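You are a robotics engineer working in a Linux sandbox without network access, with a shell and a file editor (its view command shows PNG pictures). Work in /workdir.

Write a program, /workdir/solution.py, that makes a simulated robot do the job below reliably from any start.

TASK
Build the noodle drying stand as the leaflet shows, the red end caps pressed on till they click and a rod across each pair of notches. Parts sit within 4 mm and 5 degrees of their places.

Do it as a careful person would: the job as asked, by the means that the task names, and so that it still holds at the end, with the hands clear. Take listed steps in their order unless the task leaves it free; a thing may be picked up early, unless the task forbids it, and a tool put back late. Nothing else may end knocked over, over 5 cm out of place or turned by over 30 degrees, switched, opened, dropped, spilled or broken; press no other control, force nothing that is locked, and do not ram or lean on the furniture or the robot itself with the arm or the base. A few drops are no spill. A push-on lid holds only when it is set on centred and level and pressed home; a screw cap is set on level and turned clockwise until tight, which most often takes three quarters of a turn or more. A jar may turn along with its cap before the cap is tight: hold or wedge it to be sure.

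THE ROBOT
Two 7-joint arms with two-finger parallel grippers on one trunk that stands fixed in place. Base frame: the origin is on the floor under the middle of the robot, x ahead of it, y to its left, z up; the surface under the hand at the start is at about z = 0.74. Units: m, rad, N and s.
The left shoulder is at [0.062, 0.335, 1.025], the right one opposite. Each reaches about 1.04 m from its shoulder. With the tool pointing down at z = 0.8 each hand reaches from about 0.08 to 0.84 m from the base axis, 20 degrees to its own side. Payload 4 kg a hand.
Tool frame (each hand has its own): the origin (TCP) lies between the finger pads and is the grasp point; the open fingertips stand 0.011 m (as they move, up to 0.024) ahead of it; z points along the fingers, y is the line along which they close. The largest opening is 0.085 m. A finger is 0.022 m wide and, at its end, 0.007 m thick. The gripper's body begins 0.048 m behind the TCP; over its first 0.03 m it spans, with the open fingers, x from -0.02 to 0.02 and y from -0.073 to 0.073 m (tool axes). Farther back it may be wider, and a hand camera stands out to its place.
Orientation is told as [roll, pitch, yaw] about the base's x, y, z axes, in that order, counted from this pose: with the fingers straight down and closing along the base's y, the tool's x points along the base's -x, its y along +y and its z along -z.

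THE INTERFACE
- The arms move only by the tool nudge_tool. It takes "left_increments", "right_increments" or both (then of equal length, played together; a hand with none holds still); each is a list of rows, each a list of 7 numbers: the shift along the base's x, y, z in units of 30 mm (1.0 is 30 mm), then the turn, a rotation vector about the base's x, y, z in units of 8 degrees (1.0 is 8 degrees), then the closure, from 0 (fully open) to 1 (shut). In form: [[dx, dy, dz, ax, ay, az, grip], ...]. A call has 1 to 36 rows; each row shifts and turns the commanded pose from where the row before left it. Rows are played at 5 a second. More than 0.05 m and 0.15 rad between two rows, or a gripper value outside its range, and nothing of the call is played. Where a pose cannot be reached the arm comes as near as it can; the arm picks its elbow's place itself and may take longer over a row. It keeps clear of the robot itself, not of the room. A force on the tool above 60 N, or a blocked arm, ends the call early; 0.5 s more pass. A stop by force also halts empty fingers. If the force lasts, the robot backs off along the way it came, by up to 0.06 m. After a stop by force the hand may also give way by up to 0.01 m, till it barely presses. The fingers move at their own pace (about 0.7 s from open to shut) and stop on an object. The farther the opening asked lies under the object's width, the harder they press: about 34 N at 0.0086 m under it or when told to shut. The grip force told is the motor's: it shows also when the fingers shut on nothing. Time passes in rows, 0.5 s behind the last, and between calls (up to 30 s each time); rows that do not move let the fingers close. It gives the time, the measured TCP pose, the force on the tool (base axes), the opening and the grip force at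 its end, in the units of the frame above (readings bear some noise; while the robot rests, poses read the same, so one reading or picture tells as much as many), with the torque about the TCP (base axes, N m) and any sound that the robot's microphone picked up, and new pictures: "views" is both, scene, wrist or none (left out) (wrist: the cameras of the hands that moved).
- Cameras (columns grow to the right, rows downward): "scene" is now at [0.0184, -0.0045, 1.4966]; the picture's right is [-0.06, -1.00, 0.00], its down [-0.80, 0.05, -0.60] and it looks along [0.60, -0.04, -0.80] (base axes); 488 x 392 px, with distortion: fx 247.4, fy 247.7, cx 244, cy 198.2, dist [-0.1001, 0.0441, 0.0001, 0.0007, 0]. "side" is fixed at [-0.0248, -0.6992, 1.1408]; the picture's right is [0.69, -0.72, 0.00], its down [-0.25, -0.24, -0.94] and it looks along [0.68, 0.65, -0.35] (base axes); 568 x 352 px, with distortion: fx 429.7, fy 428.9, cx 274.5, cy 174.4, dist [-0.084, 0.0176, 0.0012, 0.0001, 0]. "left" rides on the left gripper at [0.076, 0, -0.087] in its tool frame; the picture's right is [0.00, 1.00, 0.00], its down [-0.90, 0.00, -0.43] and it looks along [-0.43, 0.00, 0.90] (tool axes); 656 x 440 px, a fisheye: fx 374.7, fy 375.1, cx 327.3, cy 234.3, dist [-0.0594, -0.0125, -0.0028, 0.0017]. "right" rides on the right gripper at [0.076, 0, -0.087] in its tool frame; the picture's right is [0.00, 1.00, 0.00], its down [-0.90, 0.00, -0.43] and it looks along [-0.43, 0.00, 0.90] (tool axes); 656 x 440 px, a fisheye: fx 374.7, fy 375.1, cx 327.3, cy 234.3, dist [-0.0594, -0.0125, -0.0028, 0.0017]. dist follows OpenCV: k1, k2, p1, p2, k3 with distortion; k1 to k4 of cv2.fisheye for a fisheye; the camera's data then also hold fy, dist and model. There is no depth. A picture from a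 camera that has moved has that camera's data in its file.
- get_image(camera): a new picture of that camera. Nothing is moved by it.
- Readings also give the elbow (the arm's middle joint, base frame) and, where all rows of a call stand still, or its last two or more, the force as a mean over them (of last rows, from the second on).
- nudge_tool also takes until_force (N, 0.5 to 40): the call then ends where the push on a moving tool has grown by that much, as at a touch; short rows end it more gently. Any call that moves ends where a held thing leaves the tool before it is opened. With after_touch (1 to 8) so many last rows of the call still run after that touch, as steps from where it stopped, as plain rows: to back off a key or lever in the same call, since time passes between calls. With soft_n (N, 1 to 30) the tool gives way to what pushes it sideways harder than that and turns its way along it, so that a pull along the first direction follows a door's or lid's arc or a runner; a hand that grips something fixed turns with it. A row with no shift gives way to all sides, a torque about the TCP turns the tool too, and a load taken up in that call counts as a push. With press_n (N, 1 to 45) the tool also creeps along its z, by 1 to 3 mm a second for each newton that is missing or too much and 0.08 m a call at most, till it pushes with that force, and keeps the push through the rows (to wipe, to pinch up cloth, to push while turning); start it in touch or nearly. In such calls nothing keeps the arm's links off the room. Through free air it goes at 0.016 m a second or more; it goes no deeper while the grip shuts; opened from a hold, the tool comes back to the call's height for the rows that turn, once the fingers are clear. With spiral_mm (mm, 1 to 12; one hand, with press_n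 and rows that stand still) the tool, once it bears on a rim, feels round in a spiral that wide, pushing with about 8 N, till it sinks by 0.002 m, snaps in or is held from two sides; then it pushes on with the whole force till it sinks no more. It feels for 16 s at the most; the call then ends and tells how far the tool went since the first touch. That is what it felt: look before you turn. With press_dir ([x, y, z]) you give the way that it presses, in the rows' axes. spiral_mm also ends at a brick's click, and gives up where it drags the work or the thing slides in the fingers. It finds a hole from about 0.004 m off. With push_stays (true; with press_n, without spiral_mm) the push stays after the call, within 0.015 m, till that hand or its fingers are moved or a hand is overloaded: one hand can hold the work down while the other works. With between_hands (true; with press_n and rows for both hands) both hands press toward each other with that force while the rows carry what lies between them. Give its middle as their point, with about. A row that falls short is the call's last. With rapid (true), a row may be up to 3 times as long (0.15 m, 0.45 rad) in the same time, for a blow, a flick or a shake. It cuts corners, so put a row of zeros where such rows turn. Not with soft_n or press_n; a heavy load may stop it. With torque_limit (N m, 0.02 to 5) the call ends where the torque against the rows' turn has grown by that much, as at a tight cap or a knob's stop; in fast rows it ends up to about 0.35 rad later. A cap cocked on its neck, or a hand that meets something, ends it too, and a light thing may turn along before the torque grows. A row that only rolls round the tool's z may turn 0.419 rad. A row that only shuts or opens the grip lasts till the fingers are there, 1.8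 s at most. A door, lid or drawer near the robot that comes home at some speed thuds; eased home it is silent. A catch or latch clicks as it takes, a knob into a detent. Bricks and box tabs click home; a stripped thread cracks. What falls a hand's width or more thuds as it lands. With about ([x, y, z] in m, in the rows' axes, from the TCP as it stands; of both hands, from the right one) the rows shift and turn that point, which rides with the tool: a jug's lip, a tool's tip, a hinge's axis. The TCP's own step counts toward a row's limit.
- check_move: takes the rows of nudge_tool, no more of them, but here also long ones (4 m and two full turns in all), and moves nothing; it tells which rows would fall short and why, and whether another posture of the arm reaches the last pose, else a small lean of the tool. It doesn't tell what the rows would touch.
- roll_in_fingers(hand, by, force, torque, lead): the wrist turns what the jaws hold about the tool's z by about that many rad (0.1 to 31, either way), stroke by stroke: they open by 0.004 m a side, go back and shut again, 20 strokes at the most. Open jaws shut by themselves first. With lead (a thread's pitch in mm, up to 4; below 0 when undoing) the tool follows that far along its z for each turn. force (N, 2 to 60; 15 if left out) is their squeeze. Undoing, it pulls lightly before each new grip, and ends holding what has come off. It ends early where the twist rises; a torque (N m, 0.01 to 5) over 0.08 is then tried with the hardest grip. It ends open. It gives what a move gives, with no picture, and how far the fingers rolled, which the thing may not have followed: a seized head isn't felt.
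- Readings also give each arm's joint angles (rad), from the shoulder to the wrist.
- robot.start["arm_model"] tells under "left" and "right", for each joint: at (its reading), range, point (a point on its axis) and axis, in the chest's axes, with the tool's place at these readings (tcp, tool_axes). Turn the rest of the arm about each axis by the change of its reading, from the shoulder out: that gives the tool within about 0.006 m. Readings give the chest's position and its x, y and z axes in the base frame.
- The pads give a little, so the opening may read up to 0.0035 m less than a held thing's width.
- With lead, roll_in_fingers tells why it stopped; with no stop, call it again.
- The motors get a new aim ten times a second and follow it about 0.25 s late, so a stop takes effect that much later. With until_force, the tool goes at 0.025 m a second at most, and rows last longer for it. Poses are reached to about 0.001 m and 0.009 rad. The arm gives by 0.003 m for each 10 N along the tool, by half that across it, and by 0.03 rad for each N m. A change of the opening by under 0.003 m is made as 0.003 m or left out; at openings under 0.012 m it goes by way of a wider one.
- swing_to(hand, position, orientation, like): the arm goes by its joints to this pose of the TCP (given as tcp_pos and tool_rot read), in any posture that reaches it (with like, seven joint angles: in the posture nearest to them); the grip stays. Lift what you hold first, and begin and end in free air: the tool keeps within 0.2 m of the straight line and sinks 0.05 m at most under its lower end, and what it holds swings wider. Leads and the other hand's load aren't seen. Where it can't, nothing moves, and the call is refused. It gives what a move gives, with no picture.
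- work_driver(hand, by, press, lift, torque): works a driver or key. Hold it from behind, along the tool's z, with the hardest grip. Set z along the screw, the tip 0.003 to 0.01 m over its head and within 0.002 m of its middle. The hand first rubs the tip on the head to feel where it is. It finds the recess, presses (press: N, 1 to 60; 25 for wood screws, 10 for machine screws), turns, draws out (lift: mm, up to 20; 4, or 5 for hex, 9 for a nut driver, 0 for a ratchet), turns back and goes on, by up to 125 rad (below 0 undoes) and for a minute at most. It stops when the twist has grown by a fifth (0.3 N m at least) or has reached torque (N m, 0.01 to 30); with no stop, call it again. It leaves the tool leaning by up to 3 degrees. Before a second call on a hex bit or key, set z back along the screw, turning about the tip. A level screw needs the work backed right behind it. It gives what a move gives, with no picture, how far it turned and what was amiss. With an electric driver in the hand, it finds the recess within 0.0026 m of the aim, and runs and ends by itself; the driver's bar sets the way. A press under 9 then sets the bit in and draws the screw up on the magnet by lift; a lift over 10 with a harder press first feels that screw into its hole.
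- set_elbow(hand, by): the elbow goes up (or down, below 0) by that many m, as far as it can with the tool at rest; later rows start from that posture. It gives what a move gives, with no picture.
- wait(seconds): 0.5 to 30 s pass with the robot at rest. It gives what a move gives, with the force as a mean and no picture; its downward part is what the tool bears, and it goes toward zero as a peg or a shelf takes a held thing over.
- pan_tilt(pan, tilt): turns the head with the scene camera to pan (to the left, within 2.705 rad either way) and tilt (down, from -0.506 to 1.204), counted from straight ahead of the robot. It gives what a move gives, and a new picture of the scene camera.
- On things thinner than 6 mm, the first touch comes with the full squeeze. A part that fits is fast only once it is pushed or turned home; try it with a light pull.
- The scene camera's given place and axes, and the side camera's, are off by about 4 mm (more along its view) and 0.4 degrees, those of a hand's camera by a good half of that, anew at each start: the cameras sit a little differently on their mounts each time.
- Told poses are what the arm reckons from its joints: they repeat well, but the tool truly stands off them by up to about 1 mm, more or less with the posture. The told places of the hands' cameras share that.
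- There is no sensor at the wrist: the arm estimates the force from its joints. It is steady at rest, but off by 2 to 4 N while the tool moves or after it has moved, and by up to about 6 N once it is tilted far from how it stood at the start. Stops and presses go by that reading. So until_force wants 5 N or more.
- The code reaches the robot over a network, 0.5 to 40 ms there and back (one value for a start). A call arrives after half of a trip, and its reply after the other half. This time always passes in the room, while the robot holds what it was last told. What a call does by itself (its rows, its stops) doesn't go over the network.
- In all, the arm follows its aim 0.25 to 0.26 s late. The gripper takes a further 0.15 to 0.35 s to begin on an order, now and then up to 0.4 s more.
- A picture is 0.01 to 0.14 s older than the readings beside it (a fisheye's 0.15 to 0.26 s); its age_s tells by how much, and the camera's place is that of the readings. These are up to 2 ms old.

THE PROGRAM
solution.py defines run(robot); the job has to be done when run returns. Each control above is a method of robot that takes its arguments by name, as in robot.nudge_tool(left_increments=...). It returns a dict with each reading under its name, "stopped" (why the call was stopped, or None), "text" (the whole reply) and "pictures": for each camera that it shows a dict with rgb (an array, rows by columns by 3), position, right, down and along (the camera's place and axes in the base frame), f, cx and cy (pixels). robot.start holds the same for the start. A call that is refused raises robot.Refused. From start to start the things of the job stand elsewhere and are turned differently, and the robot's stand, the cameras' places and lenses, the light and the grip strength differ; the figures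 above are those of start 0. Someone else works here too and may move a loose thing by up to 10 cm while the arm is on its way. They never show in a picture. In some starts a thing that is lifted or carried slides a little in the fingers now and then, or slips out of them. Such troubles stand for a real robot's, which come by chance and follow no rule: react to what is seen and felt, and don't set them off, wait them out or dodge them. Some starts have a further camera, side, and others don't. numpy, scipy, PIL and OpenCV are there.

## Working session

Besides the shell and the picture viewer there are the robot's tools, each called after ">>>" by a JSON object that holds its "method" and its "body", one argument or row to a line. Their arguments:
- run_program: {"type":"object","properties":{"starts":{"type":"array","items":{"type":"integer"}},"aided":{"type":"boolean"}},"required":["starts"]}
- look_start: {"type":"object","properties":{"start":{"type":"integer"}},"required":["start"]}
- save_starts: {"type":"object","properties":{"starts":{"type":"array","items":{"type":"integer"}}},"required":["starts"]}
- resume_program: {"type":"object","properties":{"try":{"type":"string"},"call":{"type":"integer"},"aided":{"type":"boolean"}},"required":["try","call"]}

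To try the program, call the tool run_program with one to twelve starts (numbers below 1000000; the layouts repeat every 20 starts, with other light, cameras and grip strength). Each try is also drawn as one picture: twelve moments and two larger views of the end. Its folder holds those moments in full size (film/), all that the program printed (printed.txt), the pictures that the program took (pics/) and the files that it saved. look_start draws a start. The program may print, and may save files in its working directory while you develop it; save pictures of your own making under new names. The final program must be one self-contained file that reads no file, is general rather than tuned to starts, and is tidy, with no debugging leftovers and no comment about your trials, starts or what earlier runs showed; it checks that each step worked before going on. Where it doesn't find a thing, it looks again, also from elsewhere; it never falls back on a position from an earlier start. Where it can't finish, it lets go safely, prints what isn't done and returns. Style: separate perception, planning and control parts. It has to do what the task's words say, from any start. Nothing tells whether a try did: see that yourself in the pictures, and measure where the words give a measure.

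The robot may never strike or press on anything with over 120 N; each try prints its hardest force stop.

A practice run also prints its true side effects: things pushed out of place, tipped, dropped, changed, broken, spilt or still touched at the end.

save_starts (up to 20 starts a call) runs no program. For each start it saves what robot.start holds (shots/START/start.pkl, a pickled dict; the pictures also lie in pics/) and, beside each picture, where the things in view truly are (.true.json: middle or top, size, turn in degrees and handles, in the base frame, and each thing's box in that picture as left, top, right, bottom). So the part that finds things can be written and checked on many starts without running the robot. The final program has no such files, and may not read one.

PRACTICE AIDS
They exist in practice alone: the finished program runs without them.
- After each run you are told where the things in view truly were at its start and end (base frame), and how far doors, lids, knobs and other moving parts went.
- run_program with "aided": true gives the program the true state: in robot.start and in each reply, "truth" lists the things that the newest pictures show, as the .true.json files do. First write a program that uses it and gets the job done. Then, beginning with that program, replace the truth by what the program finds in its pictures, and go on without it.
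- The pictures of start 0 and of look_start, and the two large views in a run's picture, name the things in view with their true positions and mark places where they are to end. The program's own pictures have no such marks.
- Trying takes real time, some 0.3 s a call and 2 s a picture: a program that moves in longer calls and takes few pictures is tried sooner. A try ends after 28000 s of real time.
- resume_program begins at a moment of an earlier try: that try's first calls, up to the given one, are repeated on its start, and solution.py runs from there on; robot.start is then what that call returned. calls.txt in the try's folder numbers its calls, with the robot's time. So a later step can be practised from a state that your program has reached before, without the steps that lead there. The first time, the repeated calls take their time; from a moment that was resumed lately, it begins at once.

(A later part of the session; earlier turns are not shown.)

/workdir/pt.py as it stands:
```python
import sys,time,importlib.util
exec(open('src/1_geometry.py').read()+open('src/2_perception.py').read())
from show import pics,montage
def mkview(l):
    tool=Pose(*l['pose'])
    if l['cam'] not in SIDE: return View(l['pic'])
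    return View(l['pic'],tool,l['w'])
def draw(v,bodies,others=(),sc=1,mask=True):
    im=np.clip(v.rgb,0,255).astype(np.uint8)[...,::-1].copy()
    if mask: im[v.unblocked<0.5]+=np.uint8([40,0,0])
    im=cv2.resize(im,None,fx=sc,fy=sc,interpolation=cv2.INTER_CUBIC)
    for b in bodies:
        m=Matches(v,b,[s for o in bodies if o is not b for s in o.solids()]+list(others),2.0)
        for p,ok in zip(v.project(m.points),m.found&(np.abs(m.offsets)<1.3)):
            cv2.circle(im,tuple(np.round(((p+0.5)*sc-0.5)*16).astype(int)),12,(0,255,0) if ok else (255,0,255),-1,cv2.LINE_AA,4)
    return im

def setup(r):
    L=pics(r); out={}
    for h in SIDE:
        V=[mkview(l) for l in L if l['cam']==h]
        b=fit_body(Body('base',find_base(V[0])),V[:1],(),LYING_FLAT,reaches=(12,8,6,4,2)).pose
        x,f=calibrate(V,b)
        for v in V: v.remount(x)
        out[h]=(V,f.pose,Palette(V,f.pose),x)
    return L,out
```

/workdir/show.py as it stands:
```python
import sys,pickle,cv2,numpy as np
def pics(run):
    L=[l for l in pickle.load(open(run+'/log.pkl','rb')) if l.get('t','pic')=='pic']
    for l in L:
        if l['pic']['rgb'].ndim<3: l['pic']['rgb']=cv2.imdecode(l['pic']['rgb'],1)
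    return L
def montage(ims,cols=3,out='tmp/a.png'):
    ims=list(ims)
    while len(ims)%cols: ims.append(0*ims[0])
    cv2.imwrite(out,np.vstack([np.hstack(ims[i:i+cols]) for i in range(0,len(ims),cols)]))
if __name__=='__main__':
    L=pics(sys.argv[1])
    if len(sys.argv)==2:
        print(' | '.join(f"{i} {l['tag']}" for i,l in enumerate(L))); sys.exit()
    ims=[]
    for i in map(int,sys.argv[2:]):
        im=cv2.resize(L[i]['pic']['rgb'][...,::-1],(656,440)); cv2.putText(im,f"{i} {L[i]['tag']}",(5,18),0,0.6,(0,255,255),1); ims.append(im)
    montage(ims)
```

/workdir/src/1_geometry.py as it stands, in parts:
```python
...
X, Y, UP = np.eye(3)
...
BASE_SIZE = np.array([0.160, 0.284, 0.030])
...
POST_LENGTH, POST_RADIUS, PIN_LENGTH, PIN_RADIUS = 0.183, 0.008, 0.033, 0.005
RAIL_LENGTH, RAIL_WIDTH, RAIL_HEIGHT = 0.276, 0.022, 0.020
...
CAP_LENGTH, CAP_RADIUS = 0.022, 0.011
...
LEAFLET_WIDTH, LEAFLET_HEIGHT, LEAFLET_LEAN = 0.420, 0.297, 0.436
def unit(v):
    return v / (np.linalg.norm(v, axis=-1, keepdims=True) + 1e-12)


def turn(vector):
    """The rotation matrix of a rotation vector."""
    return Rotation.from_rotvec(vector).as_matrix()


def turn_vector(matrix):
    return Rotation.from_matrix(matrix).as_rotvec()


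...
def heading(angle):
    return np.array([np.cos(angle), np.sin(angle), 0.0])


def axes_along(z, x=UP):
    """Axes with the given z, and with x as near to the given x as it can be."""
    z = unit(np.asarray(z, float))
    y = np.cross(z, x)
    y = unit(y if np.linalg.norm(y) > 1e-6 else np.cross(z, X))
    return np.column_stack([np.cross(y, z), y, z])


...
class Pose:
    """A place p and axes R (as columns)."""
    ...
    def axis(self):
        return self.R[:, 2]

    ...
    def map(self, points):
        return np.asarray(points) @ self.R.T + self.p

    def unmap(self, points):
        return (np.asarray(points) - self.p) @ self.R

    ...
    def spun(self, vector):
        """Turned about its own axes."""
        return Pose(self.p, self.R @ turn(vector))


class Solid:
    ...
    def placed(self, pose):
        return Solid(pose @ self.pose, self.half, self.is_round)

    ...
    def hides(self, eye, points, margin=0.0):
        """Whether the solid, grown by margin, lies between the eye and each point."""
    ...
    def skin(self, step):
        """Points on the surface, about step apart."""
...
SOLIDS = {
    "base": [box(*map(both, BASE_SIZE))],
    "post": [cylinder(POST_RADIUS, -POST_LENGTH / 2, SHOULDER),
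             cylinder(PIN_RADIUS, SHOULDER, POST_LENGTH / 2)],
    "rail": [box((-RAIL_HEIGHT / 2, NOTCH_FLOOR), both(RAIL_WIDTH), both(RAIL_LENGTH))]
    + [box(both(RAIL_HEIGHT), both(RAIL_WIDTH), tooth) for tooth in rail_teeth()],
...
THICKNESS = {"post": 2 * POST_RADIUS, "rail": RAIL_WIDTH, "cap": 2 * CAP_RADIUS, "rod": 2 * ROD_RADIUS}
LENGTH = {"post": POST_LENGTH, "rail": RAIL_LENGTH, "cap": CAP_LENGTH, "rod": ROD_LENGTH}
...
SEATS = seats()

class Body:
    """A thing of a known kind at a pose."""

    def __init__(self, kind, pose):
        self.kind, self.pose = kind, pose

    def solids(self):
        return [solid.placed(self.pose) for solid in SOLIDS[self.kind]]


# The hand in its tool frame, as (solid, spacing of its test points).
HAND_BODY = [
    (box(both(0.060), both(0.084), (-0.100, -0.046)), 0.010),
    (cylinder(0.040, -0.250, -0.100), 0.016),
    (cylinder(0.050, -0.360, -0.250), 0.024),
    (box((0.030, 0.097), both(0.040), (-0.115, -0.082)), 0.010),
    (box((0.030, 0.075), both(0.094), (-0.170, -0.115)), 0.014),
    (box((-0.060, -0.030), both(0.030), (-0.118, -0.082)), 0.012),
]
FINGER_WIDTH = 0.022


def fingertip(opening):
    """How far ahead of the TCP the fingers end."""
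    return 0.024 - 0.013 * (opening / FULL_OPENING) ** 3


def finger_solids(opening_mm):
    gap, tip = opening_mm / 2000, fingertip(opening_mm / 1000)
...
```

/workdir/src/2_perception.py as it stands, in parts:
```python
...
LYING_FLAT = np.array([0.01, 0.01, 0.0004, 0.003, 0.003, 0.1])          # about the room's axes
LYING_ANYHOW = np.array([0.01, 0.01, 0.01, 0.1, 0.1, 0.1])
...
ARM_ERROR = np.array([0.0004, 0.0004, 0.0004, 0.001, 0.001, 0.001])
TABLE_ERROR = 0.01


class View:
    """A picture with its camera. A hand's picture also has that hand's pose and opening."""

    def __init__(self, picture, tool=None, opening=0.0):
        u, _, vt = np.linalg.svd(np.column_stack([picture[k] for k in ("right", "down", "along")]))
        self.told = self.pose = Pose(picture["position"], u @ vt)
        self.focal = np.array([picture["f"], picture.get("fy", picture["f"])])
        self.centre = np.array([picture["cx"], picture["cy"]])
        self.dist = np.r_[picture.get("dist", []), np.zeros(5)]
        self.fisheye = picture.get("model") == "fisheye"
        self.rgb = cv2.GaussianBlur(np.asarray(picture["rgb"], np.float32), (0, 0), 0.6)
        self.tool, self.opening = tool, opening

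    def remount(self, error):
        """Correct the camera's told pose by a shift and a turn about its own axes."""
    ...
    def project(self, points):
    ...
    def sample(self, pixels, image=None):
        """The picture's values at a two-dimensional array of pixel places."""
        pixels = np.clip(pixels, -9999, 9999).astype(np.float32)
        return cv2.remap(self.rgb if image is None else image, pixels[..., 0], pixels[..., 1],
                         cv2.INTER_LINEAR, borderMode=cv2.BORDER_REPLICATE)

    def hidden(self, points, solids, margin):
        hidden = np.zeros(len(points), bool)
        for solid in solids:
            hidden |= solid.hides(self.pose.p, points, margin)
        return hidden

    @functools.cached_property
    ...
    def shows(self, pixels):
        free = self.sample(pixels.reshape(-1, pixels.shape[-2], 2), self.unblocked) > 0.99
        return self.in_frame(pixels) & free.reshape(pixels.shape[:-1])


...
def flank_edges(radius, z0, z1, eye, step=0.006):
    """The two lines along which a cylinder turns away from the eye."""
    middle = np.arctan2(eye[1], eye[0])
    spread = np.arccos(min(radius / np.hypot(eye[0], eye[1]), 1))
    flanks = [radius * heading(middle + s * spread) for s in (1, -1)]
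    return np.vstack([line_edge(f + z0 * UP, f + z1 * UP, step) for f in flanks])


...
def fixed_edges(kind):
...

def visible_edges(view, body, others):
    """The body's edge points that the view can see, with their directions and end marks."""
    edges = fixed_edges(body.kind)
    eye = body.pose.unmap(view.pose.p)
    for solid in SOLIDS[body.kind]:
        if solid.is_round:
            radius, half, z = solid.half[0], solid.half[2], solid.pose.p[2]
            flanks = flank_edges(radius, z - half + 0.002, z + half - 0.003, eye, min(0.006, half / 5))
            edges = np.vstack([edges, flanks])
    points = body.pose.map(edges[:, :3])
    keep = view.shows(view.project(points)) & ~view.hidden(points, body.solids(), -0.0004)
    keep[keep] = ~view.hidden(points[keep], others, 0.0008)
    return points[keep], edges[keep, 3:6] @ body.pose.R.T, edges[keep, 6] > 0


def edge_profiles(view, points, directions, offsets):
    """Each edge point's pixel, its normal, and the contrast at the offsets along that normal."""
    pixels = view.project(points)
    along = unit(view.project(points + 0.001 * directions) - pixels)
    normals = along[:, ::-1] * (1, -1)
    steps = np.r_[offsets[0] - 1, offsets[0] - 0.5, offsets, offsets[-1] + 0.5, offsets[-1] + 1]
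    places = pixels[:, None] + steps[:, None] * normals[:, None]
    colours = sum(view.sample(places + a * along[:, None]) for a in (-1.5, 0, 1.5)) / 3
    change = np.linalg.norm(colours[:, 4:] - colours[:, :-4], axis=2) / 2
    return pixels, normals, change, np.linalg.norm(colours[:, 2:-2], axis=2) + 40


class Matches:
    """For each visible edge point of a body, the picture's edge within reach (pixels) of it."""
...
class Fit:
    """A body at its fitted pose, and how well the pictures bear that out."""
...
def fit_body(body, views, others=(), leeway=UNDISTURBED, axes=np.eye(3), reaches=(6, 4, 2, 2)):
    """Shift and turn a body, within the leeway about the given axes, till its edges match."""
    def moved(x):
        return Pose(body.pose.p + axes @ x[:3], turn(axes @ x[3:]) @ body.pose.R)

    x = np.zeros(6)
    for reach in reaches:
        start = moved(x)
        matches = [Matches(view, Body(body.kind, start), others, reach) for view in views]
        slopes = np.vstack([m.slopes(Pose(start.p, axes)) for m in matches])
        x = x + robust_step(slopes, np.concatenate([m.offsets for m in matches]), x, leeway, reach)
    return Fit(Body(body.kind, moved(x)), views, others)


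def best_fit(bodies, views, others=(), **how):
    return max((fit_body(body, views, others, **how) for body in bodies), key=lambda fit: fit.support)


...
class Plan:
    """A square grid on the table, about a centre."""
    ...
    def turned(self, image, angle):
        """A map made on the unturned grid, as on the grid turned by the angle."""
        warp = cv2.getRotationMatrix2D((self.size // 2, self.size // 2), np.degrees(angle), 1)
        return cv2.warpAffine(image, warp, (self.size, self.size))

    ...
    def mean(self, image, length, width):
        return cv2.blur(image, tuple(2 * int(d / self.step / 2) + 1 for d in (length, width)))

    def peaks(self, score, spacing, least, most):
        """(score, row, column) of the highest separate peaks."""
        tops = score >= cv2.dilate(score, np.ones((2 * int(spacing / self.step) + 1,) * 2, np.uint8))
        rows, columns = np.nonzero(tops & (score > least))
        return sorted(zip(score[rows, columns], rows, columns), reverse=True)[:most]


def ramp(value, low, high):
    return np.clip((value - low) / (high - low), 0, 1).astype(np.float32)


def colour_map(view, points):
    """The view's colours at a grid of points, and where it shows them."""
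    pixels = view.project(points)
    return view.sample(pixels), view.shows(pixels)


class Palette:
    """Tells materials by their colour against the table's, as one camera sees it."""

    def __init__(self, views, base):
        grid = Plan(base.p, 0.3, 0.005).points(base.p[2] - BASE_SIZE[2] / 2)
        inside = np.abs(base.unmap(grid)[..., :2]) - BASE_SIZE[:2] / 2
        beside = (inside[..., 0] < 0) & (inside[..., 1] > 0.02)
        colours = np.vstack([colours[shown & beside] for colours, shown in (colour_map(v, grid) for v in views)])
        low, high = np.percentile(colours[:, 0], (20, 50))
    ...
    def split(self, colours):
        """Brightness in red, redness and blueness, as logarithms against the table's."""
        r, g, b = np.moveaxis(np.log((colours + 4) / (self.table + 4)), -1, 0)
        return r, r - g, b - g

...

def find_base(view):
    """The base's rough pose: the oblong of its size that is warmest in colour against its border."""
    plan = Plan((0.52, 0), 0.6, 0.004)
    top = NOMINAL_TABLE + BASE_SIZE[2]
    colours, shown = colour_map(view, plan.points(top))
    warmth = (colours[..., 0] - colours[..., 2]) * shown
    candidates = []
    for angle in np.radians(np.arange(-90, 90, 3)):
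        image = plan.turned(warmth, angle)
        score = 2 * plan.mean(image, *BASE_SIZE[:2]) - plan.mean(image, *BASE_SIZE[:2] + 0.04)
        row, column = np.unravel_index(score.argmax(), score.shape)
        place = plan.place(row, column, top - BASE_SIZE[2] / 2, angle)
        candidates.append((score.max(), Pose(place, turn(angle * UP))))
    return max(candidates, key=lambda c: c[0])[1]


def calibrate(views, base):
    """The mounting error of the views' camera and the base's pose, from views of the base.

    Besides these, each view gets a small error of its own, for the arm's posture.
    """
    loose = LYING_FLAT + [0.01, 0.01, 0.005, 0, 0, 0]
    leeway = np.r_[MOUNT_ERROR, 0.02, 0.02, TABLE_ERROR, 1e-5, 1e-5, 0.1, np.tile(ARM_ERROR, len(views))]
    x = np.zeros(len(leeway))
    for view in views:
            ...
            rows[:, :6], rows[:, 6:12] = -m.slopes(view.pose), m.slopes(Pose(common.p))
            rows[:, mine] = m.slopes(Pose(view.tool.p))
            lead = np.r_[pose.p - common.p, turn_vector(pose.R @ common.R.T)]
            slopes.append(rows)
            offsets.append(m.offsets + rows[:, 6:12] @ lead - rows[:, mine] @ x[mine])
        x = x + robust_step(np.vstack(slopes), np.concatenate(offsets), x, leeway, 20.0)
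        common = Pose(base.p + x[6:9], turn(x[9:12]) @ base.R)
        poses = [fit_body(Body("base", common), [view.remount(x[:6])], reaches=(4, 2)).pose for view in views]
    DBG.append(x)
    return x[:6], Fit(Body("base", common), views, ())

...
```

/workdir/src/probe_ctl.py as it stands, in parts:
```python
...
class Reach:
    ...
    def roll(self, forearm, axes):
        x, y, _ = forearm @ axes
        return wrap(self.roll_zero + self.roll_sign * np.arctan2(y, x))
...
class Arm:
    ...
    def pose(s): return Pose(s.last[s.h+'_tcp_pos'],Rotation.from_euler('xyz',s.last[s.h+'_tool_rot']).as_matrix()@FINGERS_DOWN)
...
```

View /workdir/tmp/a.png

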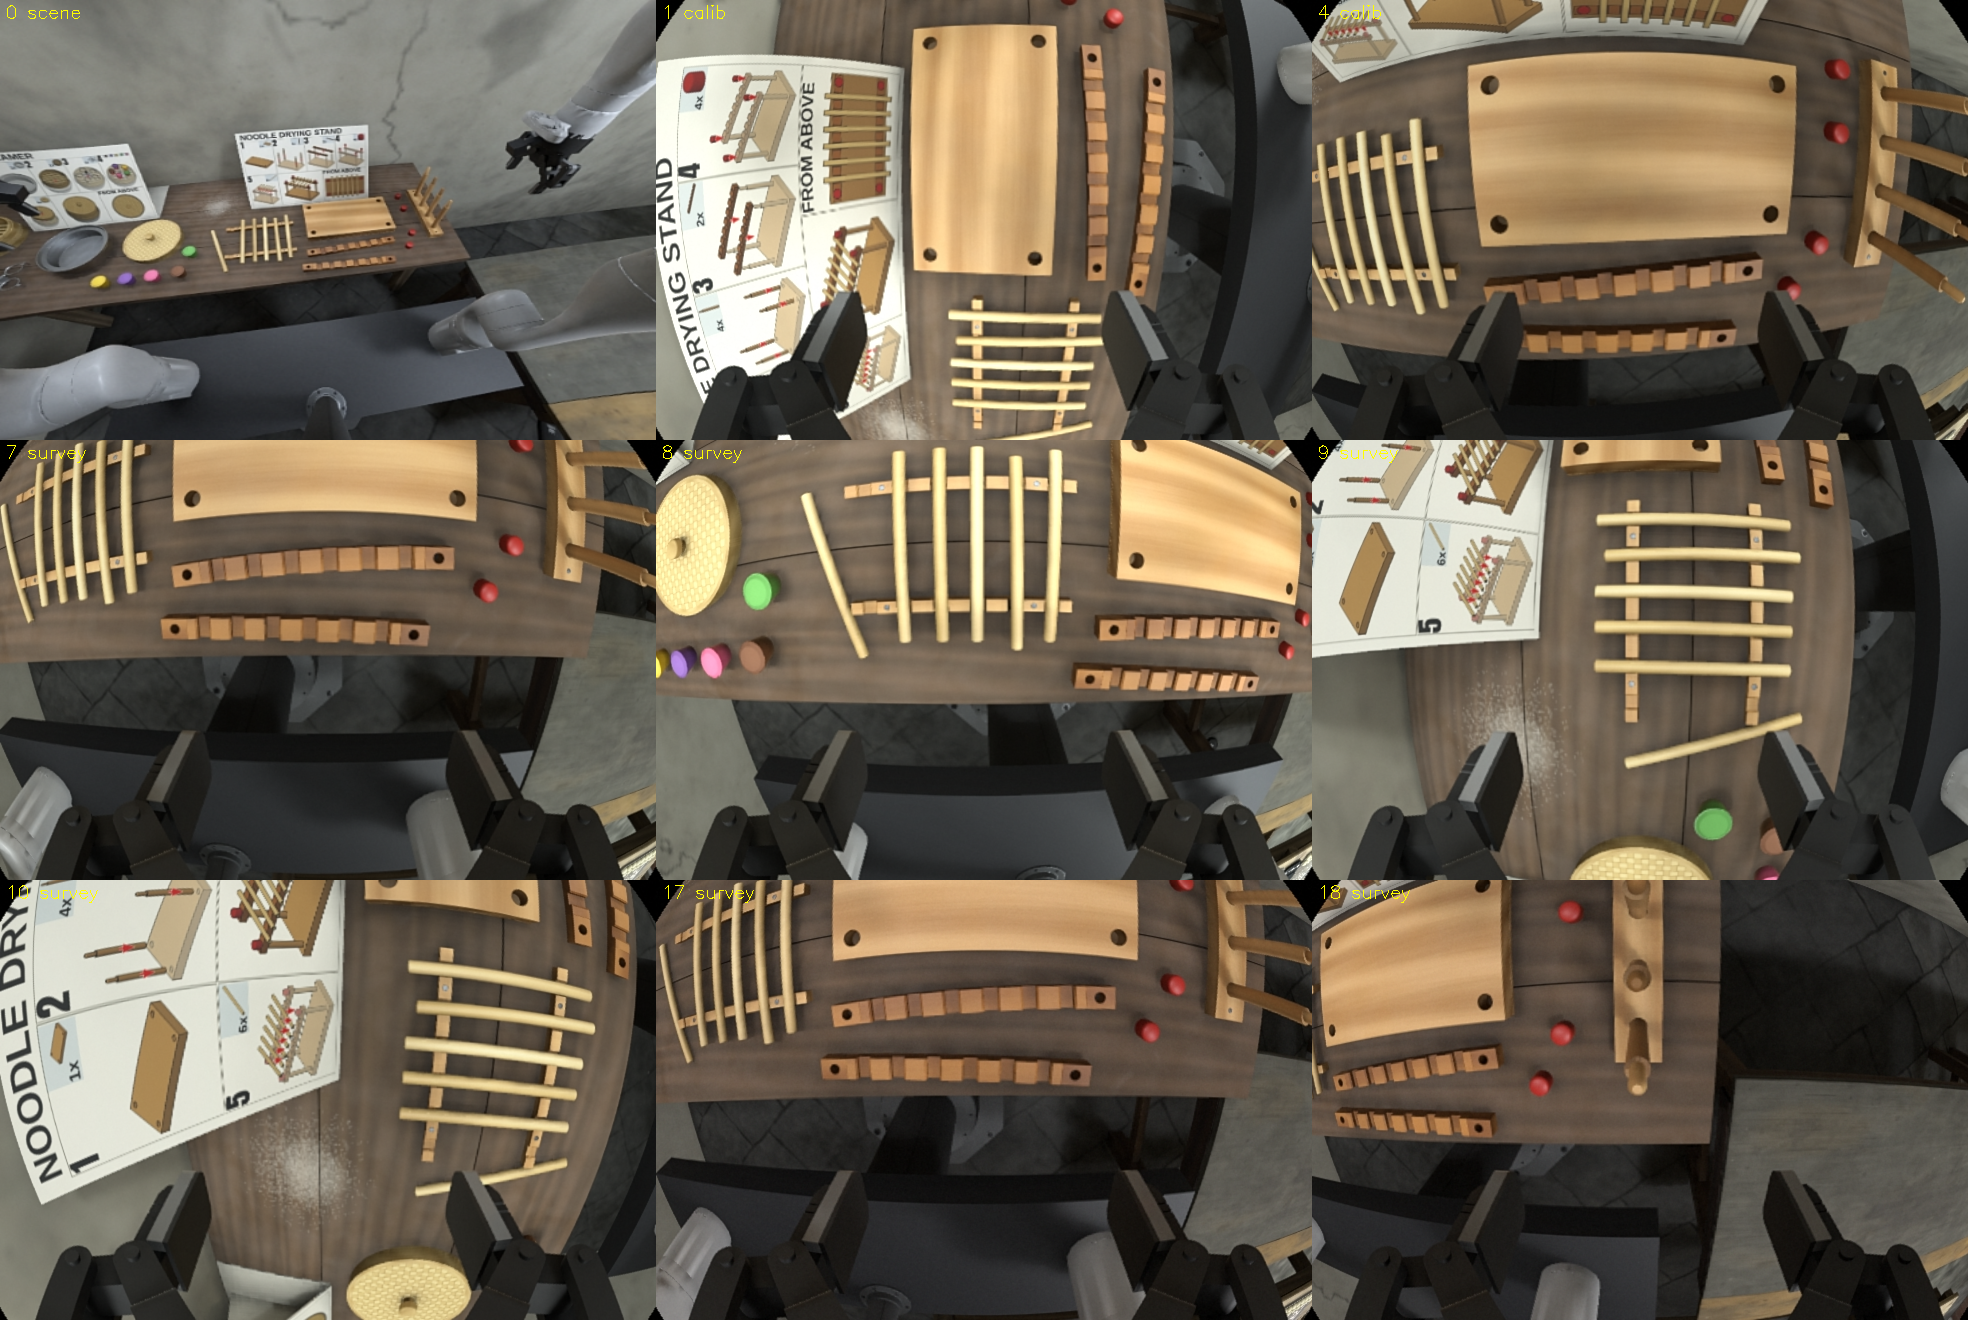

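```bash
cd /workdir; grep -h -m2 -i "heard" runs/010_*/full.txt runs/00[5-8]*/printed.txt | cut -c1-260 | head -4
cat > t3.py <<'EOF'
exec(open('pt.py').read())
import pickle
KIND={'noodle rod':'rod','notched rail':'rail','post':'post','red end cap':'cap','wooden base':'base'}
def tbody(t):
    k=KIND[t['name']]; y=np.radians(t['yaw'])
    if k=='base': R=turn((y+np.pi/2)*UP)
    elif k=='rail' or t['tilt']>45: R=axes_along(heading(y))
    else: R=np.eye(3)
    return Body(k,Pose(t['centre'],R))
def truths(L):
    T={}
    for l in L:
        for t in l['truth'] or []:
            if t['name'] in KIND: T[(t['name'],tuple(np.round(t['centre'],2)))]=t
    return [tbody(t) for t in T.values()]
if __name__=='__main__':
  for r in (2,6,8,11,15):
    L,o=setup(f'runs/012_start{r}'); B=truths(L)
    for h,(V,b,P,x) in o.items():
        s=f'{r} {h[0]} {P.table.round()}'
        for k in ('base','rail','post','rod','cap','table'):
            C=[]
            for v in V:
                if k=='table': pts=b.map([(x,y,-0.015) for x in np.arange(-0.06,0.09,0.01) for y in (0.42,0.43,0.44,0.45)])
                elif k=='base': pts=b.map([(x,y,0.015) for x in np.arange(-0.05,0.06,0.01) for y in np.arange(-0.1,0.1,0.02)])
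                else: pts=np.vstack([q.pose.map(np.outer(np.linspace(-.3,.3,9)*LENGTH[k],UP)) for q in B if q.kind==k])
                c,sh=colour_map(v,pts[None]); C.append(c[sh])
            C=np.array(P.split(np.vstack(C))).T
            if len(C): s+=f'\n    {k} '+' '.join(str(np.round(np.percentile(C[:,i],[5,50,95])*100).astype(int)) for i in range(3))
        if r in (2,8,15): print(s)
EOF
python t3.py
```

```text
 209.0 right grip [0.4333, 0.0334, 0.9438] err [-0.3 -0.2  0.2] F [-0.4, 0.1, -1.2] w 0.0363  ['heard: snap']
 265.9 left move [0.3821, 0.1838, 0.9793] err [-0.9 -0.2 -0.7] F [-0.4, -0.3, 0.2] w 0.0115  ['heard: thud', 'stops so far: 1, the hardest at 72 N']
 216.8 right move [0.63, -0.2258, 0.9443] [0.0, -0.009, -0.002] err [1.  1.2 9.3] [-0. -9. -2.] F [0.1, -1.1, 13.7] T [0.13, 0.11, -0.02] w 0.0217 34.5  ['heard: snap']
 241.2 right move [0.5109, -0.2179, 0.9442] [0.0, -0.007, 0.0] err [1.9 1.1 9.2] [ 0. -7.  0.] F [0.2, -0.3, 15.6] T [-0.02, -0.03, 0.11] w 0.0217 34.4  ['heard: snap']
2 l [70. 55. 44.]
    base [ 79  95 107] [2 5 9] [-24 -20 -16]
    rail [29 63 84] [12 16 20] [-29 -21 -11]
    post [28 49 62] [11 13 19] [-40 -31 -29]
    rod [-40  10 106] [-7 -1  5] [-21  -3   4]
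    cap [-11  53  74] [ 55  70 123] [-16  11  15]
    table [ 0 26 40] [-4 -2  0] [-1  1  3]
2 r [78. 62. 49.]
    base [ 77  92 104] [1 4 7] [-25 -20 -16]
    rail [23 65 87] [11 15 25] [-38 -24 -11]
    post [18 43 61] [ 6 13 20] [-43 -32 -24]
    rod [-55  20 102] [-9 -1  6] [-25  -9   2]
    cap [50 74 87] [51 61 83] [ 7 13 15]
    table [-8 32 46] [-5 -3 -1] [-6  1  4]
8 l [86. 74. 61.]
    base [ 65  86 105] [ 3  6 10] [-24 -19 -15]
    rail [20 66 92] [11 15 25] [-34 -20 -10]
    post [ 9 31 41] [11 15 21] [-43 -33 -24]
    rod [-37   9 100] [-10  -1   3] [-21  -3   3]
    cap [ 2 62 90] [ 53  65 114] [-8 12 14]
    table [-5 29 93] [-6 -2  0] [-16   0   3]
8 r [80. 66. 56.]
    base [75 86 97] [3 6 9] [-25 -19 -16]
    rail [19 62 83] [12 16 24] [-35 -25 -12]
    post [ 1 27 46] [ 9 16 22] [-44 -34 -24]
    rod [-50  14 101] [-7 -1  3] [-23  -6   3]
    cap [20 70 81] [55 67 98] [ 1 11 14]
    table [-15  21  89] [-6 -2  1] [-19  -1   3]
15 l [95. 78. 64.]
    base [79 91 96] [-7  3  7] [-23 -18 -14]
    rail [21 65 86] [ 8 13 21] [-36 -21  -8]
    post [17 36 49] [11 15 19] [-41 -33 -29]
    rod [-38  21  94] [-11  -2   7] [-22  -7   4]
    cap [20 73 84] [-16  65 103] [-4 11 13]
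    table [ 8 20 30] [-4 -3 -1] [-2  1  2]
15 r [98. 79. 65.]
    base [70 84 93] [-5  4  8] [-23 -17 -13]
    rail [12 61 81] [ 9 13 24] [-36 -22  -9]
    post [13 33 52] [ 8 14 20] [-41 -32 -25]
    rod [-56  28  91] [-13  -1   7] [-23  -8   4]
    cap [22 75 87] [11 61 96] [ 1 12 15]
    table [ 7 17 32] [-4 -3 -1] [-1  2  4]
```

```bash
cd /workdir; python - <<'EOF'
import re
g=open('src/1_geometry.py').read()
old=g[g.index('class Body:'):g.index('# The hand in its tool frame')]
new='''class Body:
    """A thing of a known kind at a pose. A base also has the seats, (kind, number), that are filled."""

    def __init__(self, kind, pose, filled=()):
        self.kind, self.pose, self.filled = kind, pose, tuple(filled)

    def at(self, pose):
        return Body(self.kind, pose, self.filled)

    def seated(self, seat):
        """The part that belongs in a seat of this base."""
        return Body(seat[0], self.pose @ SEATS[seat[0]][seat[1]])

    def pieces(self):
        return [Body(self.kind, self.pose)] + [self.seated(seat) for seat in self.filled]

    def solids(self):
        return [solid.placed(piece.pose) for piece in self.pieces() for solid in SOLIDS[piece.kind]]

    def distance(self, points):
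        return np.min([solid.distance(points) for solid in self.solids()], axis=0)


def solids_of(bodies):
    return [solid for body in bodies for solid in body.solids()]


'''
g=g.replace(old,new); open('src/1_geometry.py','w').write(g)

p=open('src/2_perception.py').read()
old=p[p.index('def visible_edges'):p.index('def edge_profiles')]
new='''def edges_from(eye, piece):
    """A piece's fixed edges and its flanks as seen from the eye, in the room's frame."""
    edges = [fixed_edges(piece.kind)]
    for solid in SOLIDS[piece.kind]:
        if solid.is_round:
            radius, half, z = solid.half[0], solid.half[2], solid.pose.p[2]
            edges.append(flank_edges(radius, z - half + 0.002, z + half - 0.003,
                                     piece.pose.unmap(eye), min(0.006, half / 5)))
    edges = np.vstack(edges)
    return np.c_[piece.pose.map(edges[:, :3]), edges[:, 3:6] @ piece.pose.R.T, edges[:, 6]]


def visible_edges(view, body, others):
    """The body's edge points that the view can see, with their directions and end marks."""
    edges = np.vstack([edges_from(view.pose.p, piece) for piece in body.pieces()])
    edges = edges[view.shows(view.project(edges[:, :3]))]
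    edges = edges[~view.hidden(edges[:, :3], body.solids(), -0.0004)]
    edges = edges[~view.hidden(edges[:, :3], others, 0.0008)]
    return edges[:, :3], edges[:, 3:6], edges[:, 6] > 0


'''
p=p.replace(old,new)
p=p.replace('''        hidden = np.zeros(len(points), bool)
        for solid in solids:
            hidden |= solid.hides(self.pose.p, points, margin)
        return hidden
''','''        """Which of the points lie behind one of the solids."""
        hidden = np.zeros(len(points), bool)
        if len(points) and len(solids):
            rays = unit(points - self.pose.p)
            centres = np.array([solid.pose.p for solid in solids]) - self.pose.p
            radii = np.linalg.norm([solid.half for solid in solids], axis=1) + margin
            misses = (centres ** 2).sum(1) - (rays @ centres.T).max(0) ** 2
            for solid in itertools.compress(solids, misses < radii ** 2):
                hidden |= solid.hides(self.pose.p, points, margin)
        return hidden
''')
p=p.replace("Matches(view, Body(body.kind, start), others, reach)","Matches(view, body.at(start), others, reach)").replace("Fit(Body(body.kind, moved(x)), views, others)","Fit(body.at(moved(x)), views, others)")
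p=p.replace("        self.tool, self.opening = tool, opening\n","        self.tool, self.opening = tool, opening\n        self.materials = {}\n")
old=p[p.index('class Palette:'):p.index('def find_base')]
new='''def table_colour(views, base):
    """The table's colour, as the views' camera sees it to both sides of the base."""
    grid = Plan(base.p, 0.3, 0.005).points(base.p[2] - BASE_SIZE[2] / 2)
    outside = np.abs(base.unmap(grid)[..., :2]) - BASE_SIZE[:2] / 2
    beside = (outside[..., 0] < 0) & (outside[..., 1] > 0.02)
    maps = [colour_map(view, grid) for view in views]
    colours = np.vstack([colours[shown & beside] for colours, shown in maps])
    low, high = np.percentile(colours[:, 0], (20, 50))
    return np.median(colours[(colours[:, 0] >= low) & (colours[:, 0] <= high)], axis=0)


def materials(rgb, table):
    """How much each pixel looks like each material, by its colour against the table's."""
    bright, green, blue = np.moveaxis(np.log((rgb + 4) / (table + 4)), -1, 0)
    red, blue = bright - green, blue - green
    wood = np.maximum(ramp(bright, -0.1, 0.1) * ramp(-blue, 0.07, 0.14), ramp(bright, 0.6, 0.7) * (blue < 0))
    coloured = ramp(np.hypot(red, blue), 0.25, 0.3) * ramp(np.maximum(bright, green), 0.1, 0.3)
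    return {
        "wood": wood * (np.abs(red - 0.1) < 0.3),
        "red": ramp(red, 0.35, 0.55) * ramp(-blue, -0.45, -0.3) * ramp(bright, -0.5, -0.2),
        "white": ramp(green, 0.5, 0.7) * ramp(blue - red, 0.1, 0.2),
        "thing": np.maximum(wood, coloured),
    }


def share(views, points, material):
    """For a grid of points, the share of the views showing them that see the material there."""
    total = count = 0
    for view in views:
        pixels = view.project(points)
        shown = view.shows(pixels)
        total, count = total + shown * view.sample(pixels, view.materials[material]), count + shown
    return (total / np.maximum(count, 2)).astype(np.float32)


def shading_slopes(views, points):
    """On a grid of points, the views' mean change of brightness from row to row and column to column."""
    total = count = 0
    for view in views:
        colours, shown = colour_map(view, points)
        slopes = np.dstack(np.gradient(np.log(colours.sum(-1) + 30)))
        total, count = total + shown[..., None] * slopes, count + shown[..., None]
    return (total / np.maximum(count, 2)).astype(np.float32)


'''
p=p.replace(old,new)
p=p.replace("    DBG.append(x)\n","").replace("\nDBG=[]","")
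p=p.replace('''def calibrate(views, base):''','''def find_leaflet(views, base):
    """The leaflet behind the base, from the line along which its white foot meets the table."""
    plan, table = Plan(base.p, 0.5, 0.004), base.p[2] - BASE_SIZE[2] / 2
    white = share(views, plan.points(table), "white")
    ahead = np.arctan2(base.R[1, 0], base.R[0, 0])
    candidates = []
    for angle in ahead + np.radians(np.arange(-20, 21)):
        strips = plan.mean(plan.turned(white, angle), 0.008, LEAFLET_WIDTH)
        score = np.roll(strips, -2, 1) - np.roll(strips, 2, 1)
        row, column = np.unravel_index(score.argmax(), score.shape)
        candidates.append((score.max(), Pose(plan.place(row, column, table, angle), turn(angle * UP))))
    strength, pose = max(candidates, key=lambda c: c[0])
    if strength < 0.3:
        return None
    return fit_body(Body("leaflet", pose), views, (), LYING_FLAT, reaches=(10, 6, 4, 2)).body


def guess_standing_posts(views, plan, table):
    heights = table + np.linspace(0.04, 0.14, 5)
    wood = sum(share(views, plan.points(z), "wood") for z in heights) / len(heights)
    score = plan.mean(wood, 0.008, 0.008) - plan.mean(wood, 0.04, 0.04)
    for _, row, column in plan.peaks(score, 0.02, 0.12, 8):
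        yield [Pose(plan.place(row, column, table + POST_LENGTH / 2))]


def guess_caps(views, plan, level):
    red = share(views, plan.points(level + CAP_RADIUS), "red")
    score = plan.mean(red, 0.018, 0.018) - plan.mean(red, 0.06, 0.06)
    for _, row, column in plan.peaks(score, 0.014, 0.2, 8):
        place = plan.place(row, column, level + CAP_RADIUS)
        yield [Pose(place)] + [Pose(place, axes_along(heading(a))) for a in np.arange(6) * np.pi / 6]


def guess_sticks(kind, views, plan, level):
    """Where a part may lie on a level: between two straight edges as long and as far apart as its own."""
    z = level + THICKNESS[kind] / 2
    slopes = shading_slopes(views, plan.points(level + RAIL_HEIGHT if kind == "rail" else z))
    shift = int(round(THICKNESS[kind] / 2 / plan.step))
    angles = np.radians(np.arange(0, 180, 2))
    scores = []
    for angle in angles:
        across = plan.turned(slopes[..., 0] * np.cos(angle) - slopes[..., 1] * np.sin(angle), angle)
        edges = np.abs(plan.mean(across, LENGTH[kind], 0.004))
        scores.append(plan.turned(np.minimum(np.roll(edges, shift, 0), np.roll(edges, -shift, 0)), -angle))
    scores = np.array(scores)
    best = scores.max(0)
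    taken = []
    for _, row, column in plan.peaks(best, 0.008, 0.02, 200):
        pose = Pose(plan.place(row, column, z), axes_along(heading(angles[scores[:, row, column].argmax()])))
        if not any(np.hypot(*other.unmap(pose.p)[:2]) < 0.015 for other in taken) and len(taken) < 10:
            taken.append(pose)
            ways = {"rod": [0 * X], "post": [0 * X, np.pi * X], "rail": np.outer(np.arange(4), np.pi / 2 * UP)}
            yield [pose.spun(way) for way in ways[kind]]


def guesses(kind, views, plan, table):
    """Groups of poses at which a part may be, the likeliest first: one group for each place."""
    if kind == "post":
        yield from guess_standing_posts(views, plan, table)
    for level in table + np.array(LEVELS[kind]):
        yield from guess_caps(views, plan, level) if kind == "cap" else guess_sticks(kind, views, plan, level)


def overlap(body, other):
    spine = body.pose.map(np.outer(np.linspace(-0.4, 0.4, 9) * LENGTH[body.kind], UP))
    return np.median(other.distance(spine)) < 0.002


def find_parts(kind, wanted, views, plan, table, known):
    """Up to so many parts of a kind, other than the known bodies."""
    found = []
    for poses in guesses(kind, views, plan, table) if wanted else ():
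        bodies, others = [Body(kind, pose) for pose in poses], known + found
        if any(overlap(bodies[0], other) for other in others):
            continue
        fit = best_fit(bodies, views, solids_of(others), leeway=LYING_ANYHOW, reaches=(6, 6, 4, 2, 2))
        DBG.append(fit)
        if fit.good and not any(overlap(fit.body, other) for other in others):
            found.append(fit.body)
        if len(found) == wanted:
            break
    return found


def find_clutter(views, plan, table, known):
    """Points in the low things on the table that are none of the known bodies."""
    standing = cv2.morphologyEx((share(views, plan.points(table + 0.004), "thing") > 0.75).astype(np.uint8),
                                cv2.MORPH_OPEN, np.ones((2, 2), np.uint8)) > 0
    points = plan.points(table + 0.004)[standing]
    for body in known:
        near = np.min([body.distance(points + z * UP) for z in (0, 0.012)], axis=0)
        points = points[near > 0.005]
    layers = [points]
    while len(points) and len(layers) < 12:
        points = points + 0.004 * UP
        points = points[share(views, points[:, None], "thing")[:, 0] > 0.85]
        layers.append(points)
    return np.vstack(layers)


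def calibrate(views, base):''')
p=p.replace("TABLE_ERROR = 0.01\n","""TABLE_ERROR = 0.01

# The heights over the table on which parts are looked for, the likeliest first.
LEVELS = {"post": (0, 0.03, 0.015), "rail": (0, 0.03, 0.015), "cap": (0, 0.03, 0.015), "rod": (0.012, 0, 0.03, 0.175)}
DBG = []
""")
open('src/2_perception.py','w').write(p)
s=open('pt.py').read()
s=s.replace("out[h]=(V,f.pose,Palette(V,f.pose),x)","c=table_colour(V,f.pose)\n        for v in V: v.materials=materials(v.rgb,c)\n        out[h]=(V,f.pose,c,x)")
s+='''
KIND={'noodle rod':'rod','notched rail':'rail','post':'post','red end cap':'cap','wooden base':'base'}
def tbody(t):
    k=KIND[t['name']]; y=np.radians(t['yaw'])
    if k=='base': R=turn((y+np.pi/2)*UP)
    elif k=='rail': R=axes_along(heading(y))
    elif t['tilt']>45: R=axes_along(heading(y+np.pi/2))
    else: R=np.eye(3)
    return Body(k,Pose(t['centre'],R))
def truths(L):
    T={}
    for l in L:
        for t in l['truth'] or []:
            if t['name'] in KIND: T[(t['name'],tuple(np.round(t['centre'],2)))]=t
    return [tbody(t) for t in T.values()]
'''
open('pt.py','w').write(s)
EOF
cat > t4.py <<'EOF'
exec(open('pt.py').read())
ims=[]
for r in map(int,sys.argv[1:]):
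    t=time.time(); L,o=setup(f'runs/012_start{r}'); B=truths(L); print(r,'setup %.1f'%(time.time()-t))
    V=o['left'][0]+o['right'][0]; V=[V[i] for i in (0,6,7,8,9,10,16,17,18,19) if i<len(V)]; b=o['right'][1]; table=b.p[2]-0.015
    t=time.time(); lf=find_leaflet(V,b); print(' leaflet',np.round(b.unmap(lf.pose.p),3),np.round(turn_vector(lf.pose.R),3),'%.2f %.1fs'%(Fit(lf,V,()).sides,time.time()-t))
    known=[Body('base',b),lf]; plan=Plan(b.p+[0,0.05,0],0.5,0.002)
    for k in SEATS:
        t=time.time(); DBG.clear(); F=find_parts(k,len(SEATS[k])+1*0,V,plan,table,known); known+=F
        s=f' {k} {len(F)} %.1fs'%(time.time()-t)
        for f in DBG:
            tb=min([q for q in B if q.kind==k],key=lambda q:np.linalg.norm(q.pose.p-f.pose.p))
            e=(f.pose.p-tb.pose.p)*1e3
            s+=' | %.2f %.2f '%(f.sides,f.ends)+(str(np.round(e).astype(int)) if np.abs(e).max()<20 else 'far')+(' %.0f°'%np.degrees(np.arccos(min(1,abs(f.pose.axis@tb.pose.axis)))))
        print(s)
    t=time.time(); C=find_clutter(V,Plan(b.p,0.55,0.003),table,known); print(' clutter',len(C),'%.1fs'%(time.time()-t))
    im=np.zeros((440,656,3),np.uint8); px=lambda P:np.c_[328-(P[:,1]-b.p[1]-0.05)*600,200-(P[:,0]-b.p[0])*600].astype(int)
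    for q in known:
        for u in px(np.vstack([s.skin(0.003) for s in q.solids()])): cv2.circle(im,tuple(u),0,(120,120,120))
    for u,p in zip(px(C),C): cv2.circle(im,tuple(u),1,tuple(map(int,cv2.applyColorMap(np.uint8([[min(255,(p[2]-table)*5000)]]),cv2.COLORMAP_JET)[0,0])),-1)
    ims.append(im)
montage(ims)
EOF
python t4.py 8 2 15
```

```text
8 setup 1.1
 leaflet [ 0.103  0.112 -0.015] [ 0.002  0.    -0.023] 0.71 0.1s
 post 0 6.1s | 0.56 0.23 [  3 -15   8] 0° | 0.41 0.28 [  0 -14   0] 3° | 0.42 0.27 [  4 -11  -5] 3° | 0.44 0.37 [  2 -11  -5] 2° | 0.32 0.62 far 5° | 0.24 0.26 far 3° | 0.33 0.16 far 0° | 0.33 0.22 far 3° | 0.81 0.26 far 84° | 0.73 0.46 far 89° | 0.53 0.37 far 89° | 0.49 0.35 far 88° | 0.43 0.47 far 89° | 0.47 0.45 far 88° | 0.47 0.42 far 87° | 0.49 0.35 far 88° | 0.47 0.41 far 87° | 0.62 0.22 far 82° | 0.59 0.53 far 86° | 0.35 0.44 far 85° | 0.54 0.17 far 90° | 0.41 0.51 far 87° | 0.38 0.27 far 87° | 0.44 0.11 far 87° | 0.24 0.11 far 85° | 0.34 0.39 far 88° | 0.27 0.24 far 88° | 0.75 0.31 far 87° | 0.53 0.49 far 88° | 0.54 0.44 far 87° | 0.48 0.31 far 90° | 0.53 0.26 far 88° | 0.52 0.37 far 88° | 0.44 0.34 far 86° | 0.42 0.47 far 87° | 0.70 0.43 far 90° | 0.59 0.20 far 89°
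 rail 1 8.2s | 0.54 0.25 far 88° | 0.46 0.19 far 87° | 0.57 0.25 far 88° | 0.52 0.21 far 88° | 0.51 0.25 far 2° | 0.92 0.79 [-2  0 -1] 1° | 0.71 0.12 far 7° | 0.39 0.48 far 6° | 0.25 0.19 far 5° | 0.28 0.25 far 6° | 0.39 0.31 far 2° | 0.33 0.19 far 1° | 0.54 0.15 far 7° | 0.30 0.20 far 82° | 0.85 0.85 [-1 -1  0] 1° | 0.32 0.12 far 2° | 0.46 0.28 far 8° | 0.45 0.07 far 3° | 0.20 0.23 far 5° | 0.23 0.14 far 8° | 0.52 0.23 far 0° | 0.87 0.86 [-1 -1  0] 1° | 0.66 0.13 far 6° | 0.31 0.37 far 87° | 0.47 0.18 far 87° | 0.32 0.17 far 89° | 0.56 0.06 far 7° | 0.27 0.16 far 4° | 0.52 0.18 far 87° | 0.28 0.17 far 83°
 cap 3 2.7s | 0.88 0.66 [-1  2 -1] 2° | 0.69 0.68 [0 1 3] 5° | 0.68 0.88 far 5° | 0.70 0.91 [1 0 3] 2° | 0.40 0.49 far 87° | 0.24 0.78 far 2° | 0.23 0.41 far 5° | 0.23 0.73 [1 1 5] 2° | 0.00 0.00 far 0° | 0.00 0.00 far 0° | 0.20 0.78 [-5  4 -1] 89° | 0.52 0.43 [-1  5  5] 88°
 rod 6 2.2s | 0.86 0.77 [-1  0 -1] 0° | 0.87 0.73 [ 0  0 -1] 0° | 0.79 0.71 [-1  0 -1] 1° | 0.75 0.77 [-1  1 -3] 0° | 0.83 0.38 far 89° | 0.73 0.76 [-1  1 -2] 0° | 0.67 0.75 [-2  2 -1] 2° | 0.35 0.44 far 88° | 0.56 0.00 far 74° | 0.61 0.33 far 87° | 0.80 0.34 far 90° | 0.66 0.77 [-2  2 -2] 2° | 0.77 0.75 far 90°
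 clutter 24583 0.1s
2 setup 1.1
 leaflet [ 0.111 -0.022 -0.015] [-0.004  0.001 -0.049] 0.72 0.1s
 post 2 5.5s | 0.49 0.33 [  2 -12  -4] 2° | 0.85 0.57 [0 1 0] 0° | 0.92 0.57 [0 0 2] 0° | 0.68 0.34 [ 0 -4 -2] 2° | 0.23 0.29 far 2° | 0.22 0.26 far 3° | 0.27 0.27 far 5° | 0.24 0.28 far 3° | 0.50 0.12 far 81° | 0.53 0.32 far 88° | 0.46 0.51 far 89° | 0.43 0.52 far 85° | 0.48 0.33 far 89° | 0.53 0.36 far 87° | 0.51 0.33 far 87° | 0.34 0.42 far 87° | 0.46 0.32 far 88° | 0.55 0.21 far 89° | 0.50 0.21 far 89° | 0.49 0.20 far 86° | 0.44 0.34 far 85° | 0.35 0.42 far 85° | 0.40 0.27 far 86° | 0.41 0.33 far 84° | 0.41 0.29 far 88° | 0.37 0.38 far 89° | 0.37 0.48 far 90° | 0.54 0.27 far 87° | 0.53 0.36 far 87° | 0.50 0.25 far 81° | 0.52 0.34 far 89° | 0.54 0.36 far 89° | 0.31 0.45 far 87° | 0.52 0.31 far 87° | 0.47 0.20 far 89° | 0.38 0.32 far 88° | 0.78 0.27 far 87°
 rail 2 2.5s | 0.47 0.30 far 86° | 0.66 0.55 far 10° | 0.54 0.14 far 86° | 0.58 0.15 far 86° | 0.48 0.12 far 86° | 0.84 0.73 [-1 -1  0] 0° | 0.40 0.40 far 10° | 0.68 0.26 far 7° | 0.89 0.73 [ 1 -2  1] 0°
 cap 3 3.1s | 0.79 0.78 [1 0 1] 3° | 0.67 0.86 [ 0 -1  0] 5° | 0.73 0.59 [ 0  2 -3] 89° | 0.84 0.96 far 1° | 0.27 0.10 far 90° | 0.37 0.75 far 3° | 0.21 0.55 far 6° | 0.61 0.35 far 86° | 0.53 0.56 far 88° | 0.48 0.73 far 86° | 0.00 0.00 far 0° | 0.27 0.00 far 90° | 0.61 0.61 [0 5 1] 81° | 0.59 0.52 far 3°
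 rod 6 0.9s | 0.90 0.66 [ 0 -2  0] 0° | 0.87 0.64 [ 0 -2  0] 1° | 0.79 0.66 [ 0 -2 -1] 0° | 0.87 0.67 [ 0 -2  0] 1° | 0.84 0.65 [-1 -2  0] 0° | 0.74 0.69 [-2 -2 -2] 2°
 clutter 23118 0.1s
15 setup 0.8
 leaflet [ 0.103 -0.024 -0.015] [-0.004  0.    -0.011] 0.69 0.1s
 post 1 5.6s | 0.92 0.61 [1 0 1] 0° | 0.63 0.34 [ 1 -2  4] 1° | 0.56 0.19 [ 0 -4  0] 3° | 0.90 0.30 [1 0 9] 0° | 0.36 0.25 far 5° | 0.28 0.28 far 2° | 0.25 0.31 far 2° | 0.23 0.29 far 1° | 0.76 0.23 far 88° | 0.72 0.60 far 89° | 0.41 0.64 far 90° | 0.57 0.59 far 90° | 0.45 0.34 far 88° | 0.53 0.40 far 89° | 0.41 0.41 far 90° | 0.42 0.46 far 89° | 0.53 0.49 far 88° | 0.80 0.43 far 90° | 0.78 0.31 far 90° | 0.55 0.35 far 89° | 0.49 0.30 far 90° | 0.34 0.54 far 87° | 0.36 0.60 far 84° | 0.46 0.12 far 84° | 0.48 0.39 far 87° | 0.36 0.57 far 89° | 0.34 0.29 far 84° | 0.26 0.54 far 90° | 0.69 0.18 far 89° | 0.54 0.37 far 89° | 0.49 0.36 far 89° | 0.54 0.49 far 88° | 0.60 0.29 far 86° | 0.59 0.43 far 89° | 0.47 0.39 far 86° | 0.82 0.34 far 90° | 0.43 0.28 far 90° | 0.40 0.40 far 88°
 rail 2 1.8s | 0.58 0.15 far 85° | 0.59 0.23 far 85° | 0.65 0.13 far 85° | 0.58 0.19 far 85° | 0.91 0.83 [ 0 -1 -1] 0° | 0.99 0.87 [ 0 -1 -2] 0°
 cap 2 2.8s | 0.55 0.88 [ 1 -1 -1] 0° | 0.84 0.76 [ 0 -1  3] 1° | 0.66 0.75 [ 0 -1  0] 3° | 0.79 0.95 far 2° | 0.59 0.91 [ 1 -1  1] 1° | 0.50 0.62 [-1 -2 12] 4° | 0.36 0.71 far 3° | 0.55 0.48 far 1° | 0.36 0.38 far 89° | 0.55 0.91 [ 1 -1  0] 1° | 0.62 0.77 [1 2 5] 2° | 0.47 0.83 far 89° | 0.41 0.72 far 2°
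 rod 6 0.8s | 0.82 0.39 far 87° | 0.94 0.79 [ 1 -1  1] 0° | 0.87 0.75 [ 2 -1  0] 1° | 0.90 0.84 [2 0 0] 0° | 0.86 0.78 [ 2 -1  0] 0° | 0.78 0.77 [ 1 -1  0] 0° | 0.74 0.83 [ 0 -1 -1] 1°
 clutter 18994 0.1s
```

```bash
cd /workdir; cp tmp/a.png tmp/b.png; cat > t5.py <<'EOF'
exec(open('pt.py').read())
L,o=setup('runs/012_start15'); B=truths(L); V=o['right'][0]; ims=[]
def crop(v,b,p,sc=6,w=54):
    im=draw(v,[b],sc=sc,mask=False); u=((v.project(p)+.5)*sc).astype(int); im=cv2.copyMakeBorder(im,400,400,400,400,0); return im[u[1]+400-w*3:u[1]+400+w*3,u[0]+400-w*3:u[0]+400+w*3]
for k,n in (('cap',6),('post',6)):
    c=[(np.linalg.norm(v.pose.p-b.pose.p),i,j) for i,v in enumerate(V) for j,b in enumerate(B) if b.kind==k and v.shows(v.project(b.pose.map([[0,0,0],[0,0,LENGTH[k]/2]]))).all()]
    for _,i,j in sorted(c)[:2*n:2]:
        f=fit_body(B[j],[V[i]]); print(k,i,np.round((f.pose.p-B[j].pose.p)*1e3,1),round(f.sides,2),round(f.ends,2)); ims.append(crop(V[i],f.body,f.pose.map([0,0,0.07 if k=='post' else 0])))
montage(ims,6); a=cv2.imread('tmp/a.png'); b=cv2.imread('tmp/b.png'); cv2.imwrite('tmp/a.png',np.vstack([a,b[:,:a.shape[1]]]))
EOF
python t5.py
```

```text
cap 2 [ 0.9 -0.8 -0. ] 0.73 0.67
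cap 7 [-0.8  2.2 -0. ] 0.73 0.83
cap 9 [ 0.6 -1.1 -0. ] 0.8 0.75
cap 8 [ 1.1 -0.6 -0. ] 0.4 0.75
cap 9 [ 0.7 -0.8  0. ] 0.6 0.92
cap 8 [ 1.  -1.1  0. ] 0.47 0.85
post 7 [ 0.5 -1.4  0.1] 0.95 0.74
post 8 [ 0.8 -0.1 -0. ] 0.92 0.72
post 8 [ 1.4  0.2 -0.1] 0.78 0.55
post 9 [ 0.9 -0.8  0.1] 0.89 0.6
post 8 [ 1.   0.1 -0. ] 0.8 0.57
post 4 [1.8 0.2 0. ] 0.88 0.53
```

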